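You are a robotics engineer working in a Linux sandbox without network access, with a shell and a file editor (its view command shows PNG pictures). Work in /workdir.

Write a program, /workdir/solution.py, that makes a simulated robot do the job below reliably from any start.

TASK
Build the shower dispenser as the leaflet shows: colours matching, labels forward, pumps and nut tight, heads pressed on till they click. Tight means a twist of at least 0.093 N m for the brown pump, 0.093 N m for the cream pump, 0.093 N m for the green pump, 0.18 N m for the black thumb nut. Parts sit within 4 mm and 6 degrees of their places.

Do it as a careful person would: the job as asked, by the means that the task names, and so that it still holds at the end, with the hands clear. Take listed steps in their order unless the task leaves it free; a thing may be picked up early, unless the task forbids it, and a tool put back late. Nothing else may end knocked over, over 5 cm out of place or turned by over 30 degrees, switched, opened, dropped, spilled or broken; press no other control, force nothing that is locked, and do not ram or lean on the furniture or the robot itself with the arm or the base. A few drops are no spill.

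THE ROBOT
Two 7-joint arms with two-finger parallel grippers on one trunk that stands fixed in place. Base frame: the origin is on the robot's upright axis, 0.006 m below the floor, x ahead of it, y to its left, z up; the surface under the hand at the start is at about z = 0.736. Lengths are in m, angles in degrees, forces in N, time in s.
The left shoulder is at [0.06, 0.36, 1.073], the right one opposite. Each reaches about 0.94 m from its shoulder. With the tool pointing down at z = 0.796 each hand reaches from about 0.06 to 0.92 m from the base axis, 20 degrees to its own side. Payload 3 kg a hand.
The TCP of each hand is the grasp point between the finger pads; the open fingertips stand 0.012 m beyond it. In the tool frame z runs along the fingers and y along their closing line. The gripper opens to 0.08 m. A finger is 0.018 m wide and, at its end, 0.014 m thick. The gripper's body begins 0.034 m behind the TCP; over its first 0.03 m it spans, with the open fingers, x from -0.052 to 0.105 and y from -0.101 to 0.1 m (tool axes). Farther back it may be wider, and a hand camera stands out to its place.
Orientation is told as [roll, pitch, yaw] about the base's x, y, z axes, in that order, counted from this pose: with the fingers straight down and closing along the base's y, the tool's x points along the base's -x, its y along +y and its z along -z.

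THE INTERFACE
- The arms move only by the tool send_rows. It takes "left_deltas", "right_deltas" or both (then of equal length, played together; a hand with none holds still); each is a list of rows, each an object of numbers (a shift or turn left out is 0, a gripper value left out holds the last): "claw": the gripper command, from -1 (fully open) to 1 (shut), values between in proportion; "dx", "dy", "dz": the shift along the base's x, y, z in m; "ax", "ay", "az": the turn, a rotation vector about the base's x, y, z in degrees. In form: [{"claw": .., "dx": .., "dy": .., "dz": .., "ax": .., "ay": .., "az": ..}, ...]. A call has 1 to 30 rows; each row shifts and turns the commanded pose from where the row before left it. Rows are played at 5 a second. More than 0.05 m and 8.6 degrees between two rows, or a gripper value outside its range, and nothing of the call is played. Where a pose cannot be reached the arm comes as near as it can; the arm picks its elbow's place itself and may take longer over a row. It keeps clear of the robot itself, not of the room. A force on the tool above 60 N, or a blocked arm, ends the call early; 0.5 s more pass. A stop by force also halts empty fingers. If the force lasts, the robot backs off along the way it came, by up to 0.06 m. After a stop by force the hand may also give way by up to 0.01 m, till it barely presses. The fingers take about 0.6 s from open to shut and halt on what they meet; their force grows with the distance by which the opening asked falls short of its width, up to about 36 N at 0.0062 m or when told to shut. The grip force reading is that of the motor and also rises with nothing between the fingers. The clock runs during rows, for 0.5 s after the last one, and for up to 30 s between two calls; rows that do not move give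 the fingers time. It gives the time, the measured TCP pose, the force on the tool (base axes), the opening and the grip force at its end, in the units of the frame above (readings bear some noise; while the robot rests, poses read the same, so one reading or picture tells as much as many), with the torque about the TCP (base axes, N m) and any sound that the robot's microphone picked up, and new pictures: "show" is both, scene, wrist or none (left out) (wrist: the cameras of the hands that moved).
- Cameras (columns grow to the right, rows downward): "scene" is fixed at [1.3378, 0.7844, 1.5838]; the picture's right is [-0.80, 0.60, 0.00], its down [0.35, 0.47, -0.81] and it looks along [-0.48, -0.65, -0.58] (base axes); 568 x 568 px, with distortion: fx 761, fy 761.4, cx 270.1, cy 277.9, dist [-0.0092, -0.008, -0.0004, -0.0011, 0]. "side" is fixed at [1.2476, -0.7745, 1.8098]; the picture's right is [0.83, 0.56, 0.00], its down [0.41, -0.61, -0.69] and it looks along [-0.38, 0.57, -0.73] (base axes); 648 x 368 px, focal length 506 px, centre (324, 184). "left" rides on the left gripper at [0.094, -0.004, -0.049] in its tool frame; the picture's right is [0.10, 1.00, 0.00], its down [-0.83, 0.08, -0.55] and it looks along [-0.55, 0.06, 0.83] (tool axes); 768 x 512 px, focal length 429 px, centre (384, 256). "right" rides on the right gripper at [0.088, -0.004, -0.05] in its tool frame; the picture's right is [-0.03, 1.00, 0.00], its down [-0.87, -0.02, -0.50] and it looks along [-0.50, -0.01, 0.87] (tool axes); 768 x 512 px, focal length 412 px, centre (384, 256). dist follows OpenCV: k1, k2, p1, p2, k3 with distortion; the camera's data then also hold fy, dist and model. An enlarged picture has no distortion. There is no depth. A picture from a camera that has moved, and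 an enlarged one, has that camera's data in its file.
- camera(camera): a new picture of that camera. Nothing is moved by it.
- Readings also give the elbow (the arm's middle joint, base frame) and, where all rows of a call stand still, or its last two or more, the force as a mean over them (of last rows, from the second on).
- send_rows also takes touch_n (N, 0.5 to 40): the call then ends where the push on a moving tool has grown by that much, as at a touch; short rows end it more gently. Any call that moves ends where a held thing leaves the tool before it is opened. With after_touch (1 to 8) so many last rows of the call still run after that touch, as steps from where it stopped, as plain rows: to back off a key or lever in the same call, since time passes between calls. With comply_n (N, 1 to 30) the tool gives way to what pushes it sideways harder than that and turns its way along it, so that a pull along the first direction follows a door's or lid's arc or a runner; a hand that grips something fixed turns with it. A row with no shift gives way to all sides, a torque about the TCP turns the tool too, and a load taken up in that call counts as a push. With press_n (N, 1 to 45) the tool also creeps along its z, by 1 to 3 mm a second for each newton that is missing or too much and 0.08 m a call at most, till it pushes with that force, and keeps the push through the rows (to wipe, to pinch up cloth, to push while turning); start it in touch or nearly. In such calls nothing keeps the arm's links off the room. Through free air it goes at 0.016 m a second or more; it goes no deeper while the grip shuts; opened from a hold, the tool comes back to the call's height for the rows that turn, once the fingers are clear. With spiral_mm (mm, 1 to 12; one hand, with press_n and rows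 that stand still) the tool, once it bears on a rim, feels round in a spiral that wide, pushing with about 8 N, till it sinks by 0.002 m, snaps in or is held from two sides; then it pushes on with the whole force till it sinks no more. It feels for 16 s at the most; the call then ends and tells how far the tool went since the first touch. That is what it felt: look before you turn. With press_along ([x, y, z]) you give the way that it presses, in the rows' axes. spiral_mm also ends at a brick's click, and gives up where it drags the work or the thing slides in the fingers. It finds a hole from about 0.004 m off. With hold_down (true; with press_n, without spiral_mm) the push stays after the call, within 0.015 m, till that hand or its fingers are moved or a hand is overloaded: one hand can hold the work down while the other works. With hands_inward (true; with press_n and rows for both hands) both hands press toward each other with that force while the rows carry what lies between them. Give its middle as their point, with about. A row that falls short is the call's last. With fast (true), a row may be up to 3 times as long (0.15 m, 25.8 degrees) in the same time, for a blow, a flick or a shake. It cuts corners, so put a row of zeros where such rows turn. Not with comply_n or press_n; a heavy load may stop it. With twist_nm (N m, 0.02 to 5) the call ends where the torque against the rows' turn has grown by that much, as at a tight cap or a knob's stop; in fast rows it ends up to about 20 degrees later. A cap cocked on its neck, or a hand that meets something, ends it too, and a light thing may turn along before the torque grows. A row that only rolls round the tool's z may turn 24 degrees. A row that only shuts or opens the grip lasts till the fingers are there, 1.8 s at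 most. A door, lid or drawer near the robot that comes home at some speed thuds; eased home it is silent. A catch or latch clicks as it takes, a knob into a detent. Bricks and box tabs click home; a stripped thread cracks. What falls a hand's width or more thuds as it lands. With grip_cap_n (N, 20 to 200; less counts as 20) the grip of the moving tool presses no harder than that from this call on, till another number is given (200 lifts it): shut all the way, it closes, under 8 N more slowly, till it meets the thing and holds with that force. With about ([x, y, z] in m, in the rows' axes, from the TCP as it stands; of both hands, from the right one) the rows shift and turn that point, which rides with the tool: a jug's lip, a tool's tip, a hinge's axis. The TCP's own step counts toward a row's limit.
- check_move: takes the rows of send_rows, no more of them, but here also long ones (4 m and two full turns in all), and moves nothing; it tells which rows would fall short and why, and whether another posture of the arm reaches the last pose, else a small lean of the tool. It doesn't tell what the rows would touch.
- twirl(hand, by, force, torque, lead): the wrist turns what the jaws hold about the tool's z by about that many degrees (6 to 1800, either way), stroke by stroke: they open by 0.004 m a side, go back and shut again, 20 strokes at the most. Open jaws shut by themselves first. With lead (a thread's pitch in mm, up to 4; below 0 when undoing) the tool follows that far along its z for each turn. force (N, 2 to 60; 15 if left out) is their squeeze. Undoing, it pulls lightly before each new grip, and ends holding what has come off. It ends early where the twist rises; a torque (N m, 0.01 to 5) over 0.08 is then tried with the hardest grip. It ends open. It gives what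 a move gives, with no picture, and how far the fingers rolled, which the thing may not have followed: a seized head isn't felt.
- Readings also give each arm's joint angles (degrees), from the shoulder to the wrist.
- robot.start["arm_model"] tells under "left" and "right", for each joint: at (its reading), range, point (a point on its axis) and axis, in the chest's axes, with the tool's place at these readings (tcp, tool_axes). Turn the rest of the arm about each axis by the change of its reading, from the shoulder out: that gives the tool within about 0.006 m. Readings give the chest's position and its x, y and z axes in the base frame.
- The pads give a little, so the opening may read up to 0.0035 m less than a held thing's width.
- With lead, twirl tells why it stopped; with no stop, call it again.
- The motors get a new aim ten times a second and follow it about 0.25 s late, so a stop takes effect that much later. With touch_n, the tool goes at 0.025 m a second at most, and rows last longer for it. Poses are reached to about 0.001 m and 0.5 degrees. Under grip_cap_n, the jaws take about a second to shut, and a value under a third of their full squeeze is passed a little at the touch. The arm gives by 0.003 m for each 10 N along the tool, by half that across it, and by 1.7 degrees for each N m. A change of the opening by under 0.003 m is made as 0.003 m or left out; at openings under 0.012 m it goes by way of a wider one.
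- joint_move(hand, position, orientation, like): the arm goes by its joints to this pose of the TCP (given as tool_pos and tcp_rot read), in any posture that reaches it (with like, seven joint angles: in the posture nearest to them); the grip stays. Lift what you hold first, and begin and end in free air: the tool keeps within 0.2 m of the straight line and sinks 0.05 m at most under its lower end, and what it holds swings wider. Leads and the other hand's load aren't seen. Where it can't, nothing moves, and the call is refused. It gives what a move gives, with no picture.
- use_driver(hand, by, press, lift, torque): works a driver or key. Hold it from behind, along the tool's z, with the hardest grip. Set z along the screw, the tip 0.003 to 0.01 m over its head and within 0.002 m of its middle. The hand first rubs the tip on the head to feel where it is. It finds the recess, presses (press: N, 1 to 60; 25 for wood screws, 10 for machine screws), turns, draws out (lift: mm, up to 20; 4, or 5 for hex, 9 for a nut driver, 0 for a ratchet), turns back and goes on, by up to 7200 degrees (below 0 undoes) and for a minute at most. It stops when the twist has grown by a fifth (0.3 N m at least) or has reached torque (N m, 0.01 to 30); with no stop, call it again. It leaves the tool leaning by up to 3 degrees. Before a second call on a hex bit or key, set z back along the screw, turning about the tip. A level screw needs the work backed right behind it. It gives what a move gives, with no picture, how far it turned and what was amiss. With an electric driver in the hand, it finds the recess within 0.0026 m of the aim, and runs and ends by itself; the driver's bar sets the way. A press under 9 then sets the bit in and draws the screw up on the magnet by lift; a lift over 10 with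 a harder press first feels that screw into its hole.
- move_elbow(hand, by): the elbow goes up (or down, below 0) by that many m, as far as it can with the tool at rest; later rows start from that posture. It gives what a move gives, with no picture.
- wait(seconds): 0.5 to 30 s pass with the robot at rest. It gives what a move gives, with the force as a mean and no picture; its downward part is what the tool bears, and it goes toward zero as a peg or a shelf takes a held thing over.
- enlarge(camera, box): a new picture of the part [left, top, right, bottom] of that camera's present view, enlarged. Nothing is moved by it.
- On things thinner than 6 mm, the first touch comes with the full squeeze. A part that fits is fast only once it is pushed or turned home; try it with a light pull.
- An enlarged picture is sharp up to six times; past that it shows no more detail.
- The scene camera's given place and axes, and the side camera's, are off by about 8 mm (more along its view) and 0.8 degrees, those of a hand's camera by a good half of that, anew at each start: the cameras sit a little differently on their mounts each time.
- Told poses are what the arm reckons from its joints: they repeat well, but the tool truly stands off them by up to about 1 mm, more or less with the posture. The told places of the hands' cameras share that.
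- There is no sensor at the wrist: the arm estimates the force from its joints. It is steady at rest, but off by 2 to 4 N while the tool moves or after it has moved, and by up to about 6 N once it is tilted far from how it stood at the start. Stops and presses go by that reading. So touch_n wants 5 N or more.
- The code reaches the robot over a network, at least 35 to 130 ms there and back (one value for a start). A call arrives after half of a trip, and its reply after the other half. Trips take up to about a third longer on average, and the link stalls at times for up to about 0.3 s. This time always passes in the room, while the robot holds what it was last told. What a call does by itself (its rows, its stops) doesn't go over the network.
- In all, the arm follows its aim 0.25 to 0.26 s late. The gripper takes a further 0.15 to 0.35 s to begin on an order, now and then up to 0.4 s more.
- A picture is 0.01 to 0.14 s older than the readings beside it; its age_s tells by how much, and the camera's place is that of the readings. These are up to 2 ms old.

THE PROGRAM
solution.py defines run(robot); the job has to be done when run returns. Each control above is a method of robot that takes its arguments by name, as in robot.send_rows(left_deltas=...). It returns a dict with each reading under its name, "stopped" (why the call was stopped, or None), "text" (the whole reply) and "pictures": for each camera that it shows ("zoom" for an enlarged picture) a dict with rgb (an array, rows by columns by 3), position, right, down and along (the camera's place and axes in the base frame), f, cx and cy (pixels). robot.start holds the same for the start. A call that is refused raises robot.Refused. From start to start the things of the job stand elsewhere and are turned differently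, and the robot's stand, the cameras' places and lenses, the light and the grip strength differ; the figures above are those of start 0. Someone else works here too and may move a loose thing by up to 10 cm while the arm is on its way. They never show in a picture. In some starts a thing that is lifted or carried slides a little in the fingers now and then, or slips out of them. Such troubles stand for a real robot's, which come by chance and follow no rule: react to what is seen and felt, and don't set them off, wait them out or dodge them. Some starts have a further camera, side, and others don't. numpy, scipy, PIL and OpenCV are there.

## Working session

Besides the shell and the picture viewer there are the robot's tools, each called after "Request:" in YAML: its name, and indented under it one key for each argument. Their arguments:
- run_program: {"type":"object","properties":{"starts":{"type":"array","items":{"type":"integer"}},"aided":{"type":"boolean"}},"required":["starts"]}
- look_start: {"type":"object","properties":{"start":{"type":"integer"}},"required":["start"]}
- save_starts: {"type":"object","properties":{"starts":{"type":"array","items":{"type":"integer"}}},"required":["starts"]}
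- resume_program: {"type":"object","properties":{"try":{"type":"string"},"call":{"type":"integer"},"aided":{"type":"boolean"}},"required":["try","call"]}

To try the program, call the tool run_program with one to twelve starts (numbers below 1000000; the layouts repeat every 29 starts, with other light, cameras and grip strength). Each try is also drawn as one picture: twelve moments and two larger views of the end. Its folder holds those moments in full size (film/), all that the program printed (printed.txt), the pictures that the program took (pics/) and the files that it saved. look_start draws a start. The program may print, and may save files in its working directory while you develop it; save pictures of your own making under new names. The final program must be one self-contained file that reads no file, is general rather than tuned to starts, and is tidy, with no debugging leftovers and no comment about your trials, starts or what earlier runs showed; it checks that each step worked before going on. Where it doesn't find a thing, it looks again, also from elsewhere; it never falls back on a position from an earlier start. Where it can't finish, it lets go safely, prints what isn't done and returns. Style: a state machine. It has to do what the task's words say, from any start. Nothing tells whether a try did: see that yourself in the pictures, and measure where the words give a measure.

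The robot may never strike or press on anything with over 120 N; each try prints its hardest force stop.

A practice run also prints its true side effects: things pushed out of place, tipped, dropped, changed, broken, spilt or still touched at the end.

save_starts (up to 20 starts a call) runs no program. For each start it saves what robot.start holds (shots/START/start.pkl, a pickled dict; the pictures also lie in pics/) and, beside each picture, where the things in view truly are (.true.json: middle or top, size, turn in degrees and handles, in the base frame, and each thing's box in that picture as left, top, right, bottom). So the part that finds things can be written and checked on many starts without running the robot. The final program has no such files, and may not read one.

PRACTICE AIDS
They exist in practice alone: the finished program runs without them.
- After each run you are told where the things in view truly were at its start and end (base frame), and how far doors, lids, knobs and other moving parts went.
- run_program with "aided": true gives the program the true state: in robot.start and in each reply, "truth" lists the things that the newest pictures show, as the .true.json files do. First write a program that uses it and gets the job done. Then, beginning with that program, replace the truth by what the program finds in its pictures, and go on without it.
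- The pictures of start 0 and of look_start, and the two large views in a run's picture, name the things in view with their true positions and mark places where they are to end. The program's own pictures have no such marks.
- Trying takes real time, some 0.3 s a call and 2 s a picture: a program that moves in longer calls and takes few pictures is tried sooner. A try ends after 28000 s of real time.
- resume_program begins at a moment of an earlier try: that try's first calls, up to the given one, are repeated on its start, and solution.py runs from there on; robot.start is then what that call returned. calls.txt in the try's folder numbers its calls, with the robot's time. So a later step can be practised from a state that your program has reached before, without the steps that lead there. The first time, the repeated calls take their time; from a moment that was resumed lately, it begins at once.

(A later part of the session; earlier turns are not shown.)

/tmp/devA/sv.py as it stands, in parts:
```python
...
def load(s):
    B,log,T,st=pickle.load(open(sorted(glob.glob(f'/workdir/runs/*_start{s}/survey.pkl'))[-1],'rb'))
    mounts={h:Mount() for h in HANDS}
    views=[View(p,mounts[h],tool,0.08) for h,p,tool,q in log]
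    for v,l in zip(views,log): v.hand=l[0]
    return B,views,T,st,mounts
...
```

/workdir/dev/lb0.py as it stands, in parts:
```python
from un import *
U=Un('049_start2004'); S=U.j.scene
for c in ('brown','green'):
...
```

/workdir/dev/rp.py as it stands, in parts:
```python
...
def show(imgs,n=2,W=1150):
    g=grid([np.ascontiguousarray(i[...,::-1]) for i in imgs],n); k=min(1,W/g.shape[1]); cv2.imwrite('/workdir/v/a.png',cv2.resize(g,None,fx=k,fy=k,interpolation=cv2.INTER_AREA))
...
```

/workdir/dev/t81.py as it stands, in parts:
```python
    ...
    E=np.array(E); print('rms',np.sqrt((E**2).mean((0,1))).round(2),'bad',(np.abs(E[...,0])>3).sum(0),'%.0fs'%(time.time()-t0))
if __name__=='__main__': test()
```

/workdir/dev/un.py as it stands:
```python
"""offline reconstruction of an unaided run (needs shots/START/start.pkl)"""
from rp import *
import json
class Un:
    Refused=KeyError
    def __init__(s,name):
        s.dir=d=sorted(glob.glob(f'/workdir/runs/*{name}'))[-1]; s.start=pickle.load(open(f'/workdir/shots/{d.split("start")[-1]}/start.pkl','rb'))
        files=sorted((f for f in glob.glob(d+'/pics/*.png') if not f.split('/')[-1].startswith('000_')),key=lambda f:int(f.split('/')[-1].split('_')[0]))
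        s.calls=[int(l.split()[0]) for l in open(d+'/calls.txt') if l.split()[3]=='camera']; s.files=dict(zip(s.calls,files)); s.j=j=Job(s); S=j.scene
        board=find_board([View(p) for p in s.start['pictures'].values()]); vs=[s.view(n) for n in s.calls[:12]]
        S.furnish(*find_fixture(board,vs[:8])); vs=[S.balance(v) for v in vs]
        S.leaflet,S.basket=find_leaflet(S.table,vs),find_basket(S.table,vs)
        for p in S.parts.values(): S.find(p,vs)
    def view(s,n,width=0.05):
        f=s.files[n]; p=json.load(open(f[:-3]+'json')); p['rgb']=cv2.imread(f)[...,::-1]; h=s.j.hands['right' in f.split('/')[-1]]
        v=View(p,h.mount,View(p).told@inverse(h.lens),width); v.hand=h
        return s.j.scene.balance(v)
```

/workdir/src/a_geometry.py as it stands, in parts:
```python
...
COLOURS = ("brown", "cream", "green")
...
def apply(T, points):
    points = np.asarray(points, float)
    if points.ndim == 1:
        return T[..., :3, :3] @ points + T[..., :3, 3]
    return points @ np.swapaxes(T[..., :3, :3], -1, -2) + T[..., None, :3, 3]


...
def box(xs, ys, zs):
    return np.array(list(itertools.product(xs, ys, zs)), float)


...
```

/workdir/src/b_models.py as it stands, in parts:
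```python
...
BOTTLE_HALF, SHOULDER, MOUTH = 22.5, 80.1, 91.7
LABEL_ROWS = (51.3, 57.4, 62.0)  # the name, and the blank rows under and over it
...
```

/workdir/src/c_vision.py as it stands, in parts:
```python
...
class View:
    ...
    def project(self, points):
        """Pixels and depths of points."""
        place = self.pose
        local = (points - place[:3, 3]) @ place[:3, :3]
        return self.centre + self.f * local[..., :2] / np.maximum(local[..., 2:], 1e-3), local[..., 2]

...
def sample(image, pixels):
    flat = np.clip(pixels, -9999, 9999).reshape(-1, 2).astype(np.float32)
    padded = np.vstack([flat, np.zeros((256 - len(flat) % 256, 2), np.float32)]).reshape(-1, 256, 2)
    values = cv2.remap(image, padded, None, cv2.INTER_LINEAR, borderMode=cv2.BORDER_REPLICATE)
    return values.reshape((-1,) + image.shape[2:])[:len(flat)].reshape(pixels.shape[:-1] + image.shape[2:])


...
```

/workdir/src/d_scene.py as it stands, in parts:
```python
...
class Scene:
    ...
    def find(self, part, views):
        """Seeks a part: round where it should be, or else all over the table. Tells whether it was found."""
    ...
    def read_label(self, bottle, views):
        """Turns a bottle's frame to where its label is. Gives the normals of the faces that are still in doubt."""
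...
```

```bash
cd /workdir && cat > dev/lb2.py <<'E'
from un import *
Dt=pickle.load(open('/tmp/lb0.pkl','rb'))+pickle.load(open('/tmp/lb1.pkl','rb'))
XS,ZS=np.arange(-20,20.1,0.5),np.arange(40,78.1,0.5)
import os
if not os.path.exists('/tmp/lbx.pkl'):
    U=Un('049_start2004'); S=U.j.scene; b=S.parts['bottle','cream']; S.read_label(b,[U.view(n) for n in U.calls[:12]]); vs=[U.view(n) for n in (199,202)]; S.find(b,vs); v=vs[1]
    px=v.project(apply(b.pose,box(XS,[-BOTTLE_HALF],ZS)*S.unit))[0]
    pickle.dump([dict(run='2004',k=0,c='cream',f=0,a=42,d=0.2,lab=1,subject=True,faced=True,old=0.088,sm=sample(v.smooth,px).reshape(len(XS),-1,3).astype(np.float16))],open('/tmp/lbx.pkl','wb'))
Dt+=pickle.load(open('/tmp/lbx.pkl','rb'))
Dt=[d for d in Dt if d['a']<68]
def ink(d):
    return np.log(d['sm'].astype(float)+8).mean(-1)*(-4 if d['c']=='cream' else 1)
def rows(prof,rows=LABEL_ROWS):
    h=np.add.outer(rows,np.add.outer((-1.5,0,1.5),(-0.7,0,0.7))); return np.interp(h,ZS,prof).mean(-1)
def s_old(d): return d['old']
def s_mean(d):
    b,n,a=rows(ink(d)[14:66].mean(0)); return (n-(0.43*b+0.57*a)).max()
def s_near(d):
    b,n,a=rows(ink(d)[14:66].mean(0),(53.4,57.4,61.4)); return (n-(b+a)/2).max()
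def s_hat(d,size=15):
    I=ink(d); H=ndimage.white_tophat(I,(1,size)); b,n,a=rows(H[14:66].mean(0)); return (n-np.maximum(b,a)).max()
def s_hatm(d,size=15):
    I=ink(d); H=ndimage.white_tophat(I,(1,size)); b,n,a=rows(np.median(H[14:66],0)); return (n-np.maximum(b,a)).max()
def s_med(d):
    I=ink(d); H=I-ndimage.median_filter(I,(1,21),mode='nearest'); b,n,a=rows(H[14:66].mean(0)); return (n-np.maximum(b,a)).max()
def s_halves(d):
    I=ink(d); out=[]
    for sl in (slice(14,40),slice(40,66)):
        b,n,a=rows(I[sl].mean(0),(53.2,57.4,61.6)); out.append(n-(b+a)/2)
    return np.min(out,0).max()
def s_thirds(d):
    I=ink(d); out=[]
    for sl in (slice(13,31),slice(31,49),slice(49,67)):
        b,n,a=rows(I[sl].mean(0),(53.2,57.4,61.6)); out.append(n-(b+a)/2)
    return np.min(out,0).max()
if __name__=='__main__':
  for fn in (s_old,s_mean,s_near,s_hat,s_hatm,s_med,s_halves,s_thirds):
    print(fn.__name__, '2004:',round(fn(Dt[-1]),3))
    for c in COLOURS:
        pos=np.sort([fn(d) for d in Dt if d['c']==c and d['lab']==1]); neg=np.sort([fn(d) for d in Dt if d['c']==c and d['lab']==0]); un=np.sort([fn(d) for d in Dt if d['c']==c and d['lab']==-1])
        print('  ',c,len(pos),'pos',pos[:5].round(3),np.median(pos).round(2),len(neg),'neg',neg[-5:].round(3),'unk',un[(un>0.04)&(un<0.2)].round(3))
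E
cd dev && OPENBLAS_NUM_THREADS=1 python lb2.py
```

```text
s_old 2004: 0.088
   brown 148 pos [0.217 0.251 0.274 0.28  0.283] 0.49 349 neg [0.01  0.011 0.012 0.016 0.024] unk [0.07  0.106]
   cream 115 pos [0.088 0.106 0.111 0.183 0.183] 0.36 227 neg [0.015 0.032 0.034 0.046 0.047] unk [0.196]
   green 172 pos [-0.079  0.157  0.171  0.177  0.179] 0.34 446 neg [0.013 0.015 0.015 0.016 0.018] unk []
s_mean 2004: 0.254
   brown 148 pos [0.226 0.291 0.302 0.303 0.305] 0.5 349 neg [0.023 0.023 0.031 0.031 0.048] unk [0.044 0.049 0.049 0.084 0.125 0.133 0.141]
   cream 115 pos [0.128 0.196 0.2   0.236 0.239] 0.41 227 neg [0.289 0.297 0.308 0.358 0.363] unk []
   green 172 pos [-0.041  0.164  0.186  0.188  0.193] 0.35 446 neg [0.081 0.084 0.109 0.111 0.114] unk []
s_near 2004: 0.318
   brown 148 pos [0.169 0.225 0.23  0.247 0.249] 0.46 349 neg [0.019 0.019 0.019 0.022 0.031] unk [0.052 0.075 0.115 0.118]
   cream 115 pos [0.091 0.131 0.17  0.212 0.215] 0.41 227 neg [0.197 0.208 0.222 0.259 0.266] unk []
   green 172 pos [-0.104  0.101  0.149  0.149  0.153] 0.33 446 neg [0.069 0.07  0.079 0.08  0.088] unk []
s_hat 2004: 0.293
   brown 148 pos [0.134 0.185 0.194 0.206 0.21 ] 0.44 349 neg [0.007 0.009 0.009 0.01  0.014] unk [0.078 0.102 0.199]
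   cream 115 pos [0.072 0.144 0.16  0.185 0.198] 0.38 227 neg [0.016 0.019 0.023 0.025 0.034] unk [0.189]
   green 172 pos [-0.072  0.097  0.126  0.132  0.138] 0.32 446 neg [0.009 0.009 0.01  0.011 0.013] unk []
s_hatm 2004: 0.314
   brown 148 pos [0.14  0.193 0.203 0.211 0.213] 0.47 349 neg [0.01  0.01  0.011 0.012 0.015] unk [0.08  0.103]
   cream 115 pos [0.081 0.156 0.179 0.195 0.2  ] 0.39 227 neg [0.027 0.029 0.029 0.029 0.037] unk []
   green 172 pos [-0.066  0.087  0.135  0.144  0.144] 0.34 446 neg [0.011 0.012 0.012 0.013 0.015] unk []
s_med 2004: 0.274
   brown 148 pos [0.097 0.148 0.156 0.169 0.169] 0.37 349 neg [0.008 0.009 0.01  0.011 0.013] unk [0.093 0.103 0.166]
   cream 115 pos [0.05  0.124 0.127 0.155 0.176] 0.38 227 neg [0.021 0.033 0.035 0.042 0.045] unk []
   green 172 pos [-0.064  0.083  0.105  0.111  0.112] 0.28 446 neg [0.007 0.007 0.007 0.008 0.01 ] unk []
s_halves 2004: 0.286
   brown 148 pos [0.177 0.225 0.239 0.258 0.259] 0.45 349 neg [0.015 0.015 0.018 0.022 0.023] unk [0.098 0.115]
   cream 115 pos [0.064 0.09  0.115 0.172 0.214] 0.39 227 neg [0.108 0.12  0.141 0.176 0.228] unk []
   green 172 pos [-0.119  0.037  0.107  0.121  0.143] 0.32 446 neg [0.046 0.051 0.06  0.075 0.08 ] unk []
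s_thirds 2004: 0.275
   brown 148 pos [0.158 0.219 0.234 0.245 0.248] 0.42 349 neg [0.012 0.012 0.013 0.013 0.014] unk [0.07  0.104 0.2  ]
   cream 115 pos [0.032 0.043 0.076 0.146 0.191] 0.36 227 neg [0.042 0.066 0.072 0.076 0.17 ] unk [0.182]
   green 172 pos [-0.182  0.029  0.111  0.12   0.124] 0.29 446 neg [0.03  0.033 0.055 0.059 0.065] unk []
```

```bash
cd /workdir && cat > dev/lb3.py <<'E'
from lb2 import *
def s_hat21(d): return s_hat(d,21)
def s_hat25(d): return s_hat(d,25)
def s_hat19(d): return s_hat(d,19)
def s_prof(d,size=19):
    p=ndimage.white_tophat(ink(d)[14:66].mean(0),size); b,n,a=rows(p); return (n-np.maximum(b,a)).max()
def s_peak(d):
    "prominence of the name row: how far the profile falls off on both sides within 7 mm"
    p=ndimage.uniform_filter1d(ink(d)[14:66].mean(0),3); i0=int(round((57.4-40)/0.5))
    return max(p[i]-max(p[i-12:i].min(),p[i+1:i+13].min()) for i in range(i0-5,i0+6))
def s_peakm(d):
    p=ndimage.uniform_filter1d(np.median(ink(d)[14:66],0),3); i0=int(round((57.4-40)/0.5))
    return max(p[i]-max(p[i-12:i].min(),p[i+1:i+13].min()) for i in range(i0-5,i0+6))
def s_top(d,size=19):
    H=ndimage.white_tophat(ink(d)[14:66],(1,size)); p=ndimage.uniform_filter1d(H.mean(0),3); i0=35
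    return max(p[i]-max(p[i-12:i].min(),p[i+1:i+13].min()) for i in range(i0-5,i0+6))
if __name__=='__main__':
  for fn in (s_hat19,s_hat25,s_prof,s_peak,s_peakm,s_top):
    print(fn.__name__, '2004:',round(fn(Dt[-1]),3))
    for c in COLOURS:
        pos=np.sort([fn(d) for d in Dt if d['c']==c and d['lab']==1]); neg=np.sort([fn(d) for d in Dt if d['c']==c and d['lab']==0]); un=np.sort([fn(d) for d in Dt if d['c']==c and d['lab']==-1])
        print('  ',c,len(pos),'pos',pos[:5].round(3),np.median(pos).round(2),len(neg),'neg',neg[-5:].round(3),'unk',un[(un>0.04)&(un<0.2)].round(3))
  sel=[d for d in Dt if (d['lab']==1 and min(s_old(d),s_hat19(d))<0.165) or (d['lab']==0 and max(s_old(d),s_hat19(d))>0.033) or (d['lab']==-1 and 0.035<s_hat19(d)<0.2)]
  ims=[]
  for d in sel:
    im=cv2.resize(np.uint8(np.clip(d['sm'].astype(float),0,255)).transpose(1,0,2)[::-1],None,fx=2.8,fy=2.8,interpolation=cv2.INTER_CUBIC)
    cv2.putText(im,f"{d['lab']} {s_old(d):.2f} {s_hat19(d):.2f} {s_peak(d):.2f}",(2,14),0,0.5,(255,0,0),1); cv2.putText(im,f"{d['run'].replace('_start','/')} k{d['k']} a{d['a']:.0f} d{d['d']:.2f}",(2,208),0,0.45,(255,0,0),1); ims.append(im)
  show(ims,6,1400)
E
cd dev && OPENBLAS_NUM_THREADS=1 python lb3.py
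```

```text
s_hat19 2004: 0.293
   brown 148 pos [0.184 0.222 0.245 0.245 0.253] 0.48 349 neg [0.009 0.011 0.012 0.013 0.015] unk [0.08  0.109]
   cream 115 pos [0.098 0.169 0.171 0.18  0.202] 0.38 227 neg [0.019 0.025 0.031 0.032 0.035] unk [0.188]
   green 172 pos [-0.084  0.123  0.165  0.166  0.169] 0.33 446 neg [0.01  0.011 0.011 0.013 0.014] unk []
s_hat25 2004: 0.28
   brown 148 pos [0.207 0.24  0.259 0.27  0.271] 0.49 349 neg [0.011 0.011 0.014 0.015 0.021] unk [0.08  0.109]
   cream 115 pos [0.109 0.143 0.179 0.181 0.204] 0.38 227 neg [0.021 0.033 0.034 0.035 0.04 ] unk [0.188]
   green 172 pos [-0.083  0.136  0.169  0.174  0.178] 0.34 446 neg [0.013 0.014 0.014 0.014 0.016] unk []
s_prof 2004: 0.297
   brown 148 pos [0.199 0.236 0.253 0.264 0.266] 0.49 349 neg [0.01  0.01  0.014 0.016 0.021] unk [0.077 0.106]
   cream 115 pos [0.105 0.178 0.182 0.22  0.235] 0.39 227 neg [0.015 0.034 0.038 0.039 0.046] unk [0.186]
   green 172 pos [-0.079  0.146  0.169  0.173  0.175] 0.34 446 neg [0.014 0.014 0.014 0.014 0.015] unk []
s_peak 2004: 0.324
   brown 148 pos [0.249 0.287 0.304 0.317 0.317] 0.52 349 neg [0.014 0.015 0.018 0.03  0.032] unk [0.04  0.046 0.05  0.058 0.081 0.111]
   cream 115 pos [0.132 0.203 0.236 0.243 0.252] 0.42 227 neg [0.038 0.05  0.055 0.057 0.15 ] unk []
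   green 172 pos [0.087 0.19  0.196 0.208 0.211] 0.36 446 neg [0.018 0.021 0.021 0.028 0.033] unk []
s_peakm 2004: 0.344
   brown 148 pos [0.288 0.363 0.381 0.385 0.385] 0.55 349 neg [0.029 0.031 0.033 0.038 0.039] unk [0.056 0.059 0.061 0.067 0.071 0.073 0.086 0.088 0.124]
   cream 115 pos [0.129 0.208 0.233 0.237 0.241] 0.42 227 neg [0.077 0.086 0.087 0.089 0.183] unk [0.041 0.051 0.066 0.086 0.104]
   green 172 pos [0.085 0.204 0.227 0.231 0.234] 0.39 446 neg [0.021 0.025 0.028 0.035 0.039] unk []
s_top 2004: 0.358
   brown 148 pos [0.2   0.252 0.269 0.274 0.278] 0.52 349 neg [0.015 0.017 0.017 0.019 0.023] unk [0.087 0.118]
   cream 115 pos [0.11  0.196 0.23  0.239 0.253] 0.42 227 neg [0.038 0.049 0.049 0.064 0.105] unk [0.051]
   green 172 pos [0.079 0.176 0.182 0.186 0.191] 0.36 446 neg [0.015 0.016 0.017 0.017 0.022] unk []
```

View /workdir/v/a.png

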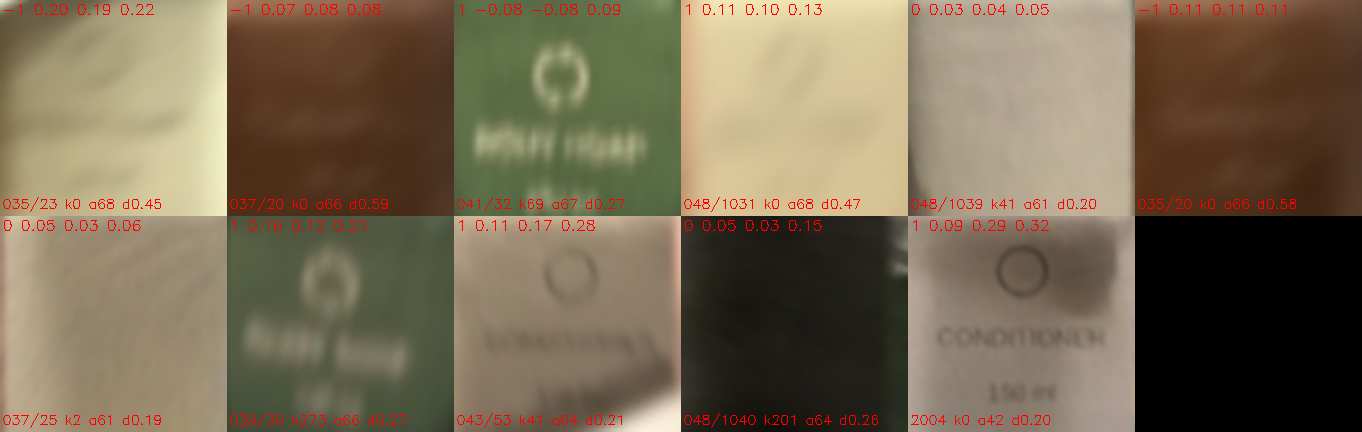

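```bash
cd /workdir && cat > dev/lb4.py <<'E'
from lb2 import *
def mk(lo,hi,size=19):
  def fn(d):
    p=ndimage.uniform_filter1d(ndimage.white_tophat(ink(d)[14:66],(1,size)).mean(0),3)
    b,n,a=np.interp(np.add.outer(LABEL_ROWS,np.arange(lo,hi+0.1,1)),ZS,p); return (n-np.maximum(b,a)).max()
  fn.__name__=f'{lo} {hi} {size}'; return fn
for fn in (mk(-2,2),mk(-3,3),mk(-4,4),mk(-4,4,21)):
    print(fn.__name__, '2004:',round(fn(Dt[-1]),3))
    for c in COLOURS:
        pos=np.sort([fn(d) for d in Dt if d['c']==c and d['lab']==1]); neg=np.sort([fn(d) for d in Dt if d['c']==c and d['lab']==0]); un=np.sort([fn(d) for d in Dt if d['c']==c and d['lab']==-1])
        print('  ',c,len(pos),'pos',pos[:5].round(3),np.median(pos).round(2),len(neg),'neg',neg[-5:].round(3),'unk',un[(un>0.04)&(un<0.2)].round(3))
E
cd dev && OPENBLAS_NUM_THREADS=1 python lb4.py; cat dj.py; cat ../tools/build.py ../tools/ed.py ../tools/chk.py
```

```text
-2 2 19 2004: 0.336
   brown 148 pos [0.188 0.245 0.259 0.27  0.27 ] 0.51 349 neg [0.011 0.012 0.013 0.015 0.019] unk [0.082 0.112]
   cream 115 pos [0.107 0.174 0.187 0.223 0.232] 0.41 227 neg [0.031 0.032 0.036 0.043 0.066] unk []
   green 172 pos [0.01  0.164 0.171 0.173 0.182] 0.35 446 neg [0.011 0.012 0.012 0.015 0.018] unk []
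-3 3 19 2004: 0.336
   brown 148 pos [0.188 0.245 0.259 0.27  0.27 ] 0.51 349 neg [0.012 0.013 0.015 0.015 0.027] unk [0.082 0.112]
   cream 115 pos [0.107 0.174 0.187 0.223 0.235] 0.41 227 neg [0.043 0.053 0.062 0.072 0.104] unk [0.042]
   green 172 pos [0.171 0.173 0.182 0.184 0.192] 0.35 446 neg [0.012 0.014 0.015 0.016 0.018] unk []
-4 4 19 2004: 0.336
   brown 148 pos [0.188 0.245 0.259 0.27  0.27 ] 0.51 349 neg [0.012 0.013 0.015 0.015 0.027] unk [0.075 0.082 0.112]
   cream 115 pos [0.107 0.174 0.187 0.223 0.235] 0.41 227 neg [0.053 0.068 0.092 0.104 0.178] unk [0.065]
   green 172 pos [0.171 0.173 0.182 0.184 0.192] 0.35 446 neg [0.015 0.016 0.017 0.018 0.018] unk []
-4 4 21 2004: 0.336
   brown 148 pos [0.201 0.252 0.272 0.278 0.279] 0.51 349 neg [0.013 0.015 0.015 0.016 0.032] unk [0.078 0.082 0.112]
   cream 115 pos [0.116 0.16  0.192 0.223 0.236] 0.41 227 neg [0.053 0.068 0.092 0.115 0.214] unk [0.064]
   green 172 pos [0.177 0.178 0.189 0.194 0.2  ] 0.35 446 neg [0.015 0.016 0.018 0.02  0.02 ] unk []
"""dev only: appended after the built program; logs states, true errors, overlays and light snapshots"""
import sys; sys.path[:0]=['/workdir/dev']
from harness import Logged,overlay
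import pickle,time,traceback,os
TN={'bottle':'dispenser bottle','pump':'pump','head':'pump head'}
def tname(p): return {'plate':'lock plate','nut':'black thumb nut'}.get(p.kind) or f'{p.colour} {TN[p.kind]}'
def terr(job,p):
    t=job.robot.truth.get(tname(p))
    if p.pose is None: return 'LOST'+(str(t['centre']) if t else '')
    s='tilt %.1f'%tilt(p.pose)
    if t: s+='/%s err %s yaw %.1f'%(t.get('tilt'),((p.middle-t['centre'])/MM).round(1),wrap(heading(p.pose[:3,0])-t['yaw']))
    m=job.scene.misfit(p)
    return s+(' misfit %.1f %.1f %.1f %.1f'%m if m[0]<15 else '')
def snap(job):
    S=job.scene
    if S.fixture is None: return None
    return dict(n=job.robot.n,unit=S.unit,fix=S.fixture.pose,holder=S.holder.pose,table=S.table,order=S.order,mishaps=list(S.mishaps),furn=[(b.shape.solids,b.pose) for b in S.furniture[2:]],
      parts={k:{a:v for a,v in p.__dict__.items() if a!='shape'} for k,p in S.parts.items()},part=job.part and (job.part.kind,job.part.colour),
      hands=[dict(pose=h.pose,aim=h.aim,posture=h.posture,width=h.width,hold=h.hold,illusion=h.illusion,grip=h.grip and h.grip.__dict__,mount=dict(h.mount.__dict__),load=h.load and (h.load.kind,h.load.colour)) for h in job.hands])
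STATES=[n for n,f in Job.__dict__.items() if callable(f) and n not in('run','__init__')]
def wrapstate(name):
    f=getattr(Job,name)
    def g(self,*a):
        if a: return f(self,*a)
        self.robot.state=name; t0=time.process_time(); self.snaps.append((name,snap(self)))
        print(f"[{len(self.snaps)-1}] {name.upper()} {self.part.name if self.part else ''} t={self.robot.clock:.0f}")
        if sum(n=='recover' for n,_ in self.snaps)>int(open('/workdir/LIMIT').read()): raise KeyboardInterrupt
        if self.robot.clock>3600: raise KeyboardInterrupt
        if os.path.exists('/workdir/SURVEY') and name=='choose': pickle.dump((self.start0,self.snaps,self.shots),open('snaps.pkl','wb')); raise KeyboardInterrupt
        try: return f(self)
        except (Trouble,self.robot.Refused): raise
        except Exception: print('Trouble: BUG',traceback.format_exc()); raise
        finally:
            p,m,S=self.part,self.move,self.scene; o=[]
            if name=='survey' and S.fixture: o=[f'\n      {q.name} {terr(self,q)} {q.faced}' for q in S.parts.values()]+[[q.name for q in self.to_shift],S.unit,len(S.furniture)]
            if name in('plan','contrive') and m: o=[m.purpose,m.hand.name,'lean %.0f w %.1f cost %.1f'%(m.grip.leans,m.grip.widths/MM,m.cost),(m.grip.poses[:3,3]/S.unit).round(0),'SWIVEL'*bool(m.entry is not None and apart(m.entry,m.grip.poses,MM,3)>1)] if m.grip else [m.purpose,m.hand.name,(m.way_out[-1]/MM).round()]
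            if name in('inspect','approach','gauge','aim','search'): o=[terr(self,p),p.faced]
            if name in('insert','press','screw','push') and p.pose is not None: o=['misfit %.1f %.1f %.1f %.1f'%S.misfit(p),p.fastened]
            if name=='judge': o=['DONE' if p.done else '']
            t=self.robot.truth.get('dispenser holder')
            if name in('aim','inspect') and t: o+=['holder err',((S.holder.middle-t['centre'])/MM).round(1),round(wrap(heading(S.holder.pose[:3,0])-t['yaw']),1)]
            if name=='aim' and m.purpose=='seat': o+=['mate',((m.goal-S.seat(p))[:2,3]/MM).round(1)]
            if name in('gauge','aim') and m.hand.load: o+=['hold',(difference(inverse(m.grip.poses),m.hand.hold)*([1e3]*3+[57.3]*3)).round(1)]
            if o or time.process_time()-t0>3: print('    =',*o,'cpu %.0f'%(time.process_time()-t0))
            pickle.dump((self.start0,self.snaps,self.shots),open('snaps.pkl','wb'))
    g.__name__=name; setattr(Job,name,g)
for n in STATES: wrapstate(n)
_pic=Hand.picture
def picture(self):
    v=_pic(self); job=self.robot.job; flush(job); job.last=(v,f'{self.robot.n:04d}_{self.robot.state}')
    job.shots.append(dict(n=self.robot.n,k=len(job.snaps)-1,hand=self.name,told=v.told,f=v.f,tool=v.tool,width=v.width,truth=dict(self.robot.truth)))
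    return v
def flush(job): pass
Hand.picture=picture
def run(robot):
    real=sys.stdout; sys.stdout=open('log.txt','w',buffering=1); t0=time.time()
    r=Logged(robot)
    if os.path.exists('/workdir/RESUME'): r.start=pickle.load(open(f"/workdir/runs/{open('/workdir/RESUME').read().split()[0]}/snaps.pkl",'rb'))[0]
    job=r.job=Job(r); job.snaps,job.shots=[],[]
    job.start0={k:v for k,v in r.start.items() if k!='pictures'}; job.start0['pictures']={n:{**p,'rgb':p['rgb'][:1,:1]} for n,p in r.start['pictures'].items()}
    first=job.survey
    if os.path.exists('/workdir/RESUME'):
        name,k,st=open('/workdir/RESUME').read().split(); start,snaps,shots=pickle.load(open(f'/workdir/runs/{name}/snaps.pkl','rb')); d=snaps[int(k)][1]
        r.start=start; job=r.job=Job(r); job.snaps,job.shots,job.start0=[('survey',None)],[],start; S=job.scene; S.furnish(Body(None,d['fix']),d['unit']/MM)
        S.leaflet,S.basket,*_=[Body(Shape([c/MM for c in so],spacing=8,grain=5),p) for so,p in d['furn']]+[None]
        S.fixture.pose,S.holder.pose,S.table,S.order,S.mishaps=d['fix'],d['holder'],d['table'],d['order'],list(d['mishaps'])
        for key,p in S.parts.items(): p.__dict__.update(d['parts'][key])
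        for h,e in zip(job.hands,d['hands']):
            h.mount.__dict__.update(e['mount']); h.illusion=e.get('illusion'); h.pose,h.aim,h.posture,h.width,h.hold=(e[a] for a in('pose','aim','posture','width','hold')); h.grip=e['grip'] and Grips(**e['grip']); h.load=e['load'] and S.parts[e['load']]; h.haven=None
        job.part=d['part'] and S.parts[d['part']]; first=getattr(job,st)
        if os.path.exists('/workdir/RESUME.py'): exec(open('/workdir/RESUME.py').read(),globals(),dict(job=job))
    try: job.run(first)
    except KeyboardInterrupt: print('STOPPED')
    except Exception: traceback.print_exc(file=sys.stdout)
    print('END t=%.0f real %.0f'%(r.clock,time.time()-t0)); sys.stdout=real
    L=open('log.txt').read().splitlines(); print(*[l[:110] for l in L if l.startswith('Trouble')][:6],*L[-2:],sep='\n')
import glob,sys,re
parts=[re.sub(r'\Afrom \w+ import \*\n','',open(f).read()).strip('\n') for f in sorted(glob.glob('/workdir/src/[a-z]_*.py'))]
s='\n\n\n'.join(parts)+'\n'
if 'dev' in sys.argv: s+='\n\n'+open('/workdir/dev/dj.py').read()
open('/workdir/solution.py','w').write(s); print(len(s.splitlines()),'lines')
def sub(f,*pairs):
    p='/workdir/src/'+f+'.py' if '/' not in f else f; s=open(p).read()
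    for a,b in zip(pairs[::2],pairs[1::2]):
        assert s.count(a)==1,(s.count(a),a); s=s.replace(a,b)
    open(p,'w').write(s)
def between(f,a,b,new):
    """replace from marker a up to (not including) marker b"""
    p='/workdir/src/'+f+'.py'; s=open(p).read(); assert s.count(a)==1,(s.count(a),a)
    i=s.index(a); j=s.index(b,i+1) if b else len(s); open(p,'w').write(s[:i]+new+s[j:])
# chk.py NNN: near misses in a batch
import glob,re,sys,numpy as np
for f in sorted(glob.glob(f'/workdir/runs/{sys.argv[1]}*/log.txt')):
    o=[]; worst=0; tries={}
    for l in open(f):
        m=re.match(r'\[(\d+)\] (\w+) (.*) t=',l)
        if m:
            k,st,p=m.groups()
            if st in('GRASP','SHOVE'): tries[p]=tries.get(p,0)+1
            if st in('EASE','SEARCH','PUSH','CONTRIVE','PUT_DOWN'): o.append(f'{k}{st[:4].lower()}')
        if re.search('leant on|hardest press|blocked|60 N|BUG|thud|crack',l): o.append(f'\n   {k} {st} '+l.strip()[-130:]+'\n')
        if l.startswith('Trouble'): o.append(f'{k}:'+l[9:].strip()[:46].replace('the ',''))
        m=re.search(r'holder err \[(.*?)\] (\S+)',l)
        if m and st=='INSPECT': worst=max(worst,np.hypot(*list(map(float,m[1].split()))[:2]))
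    print(f.split('/')[-2],'holder %.1f'%worst,{p:n for p,n in tries.items() if n>3},'; '.join(o))
```

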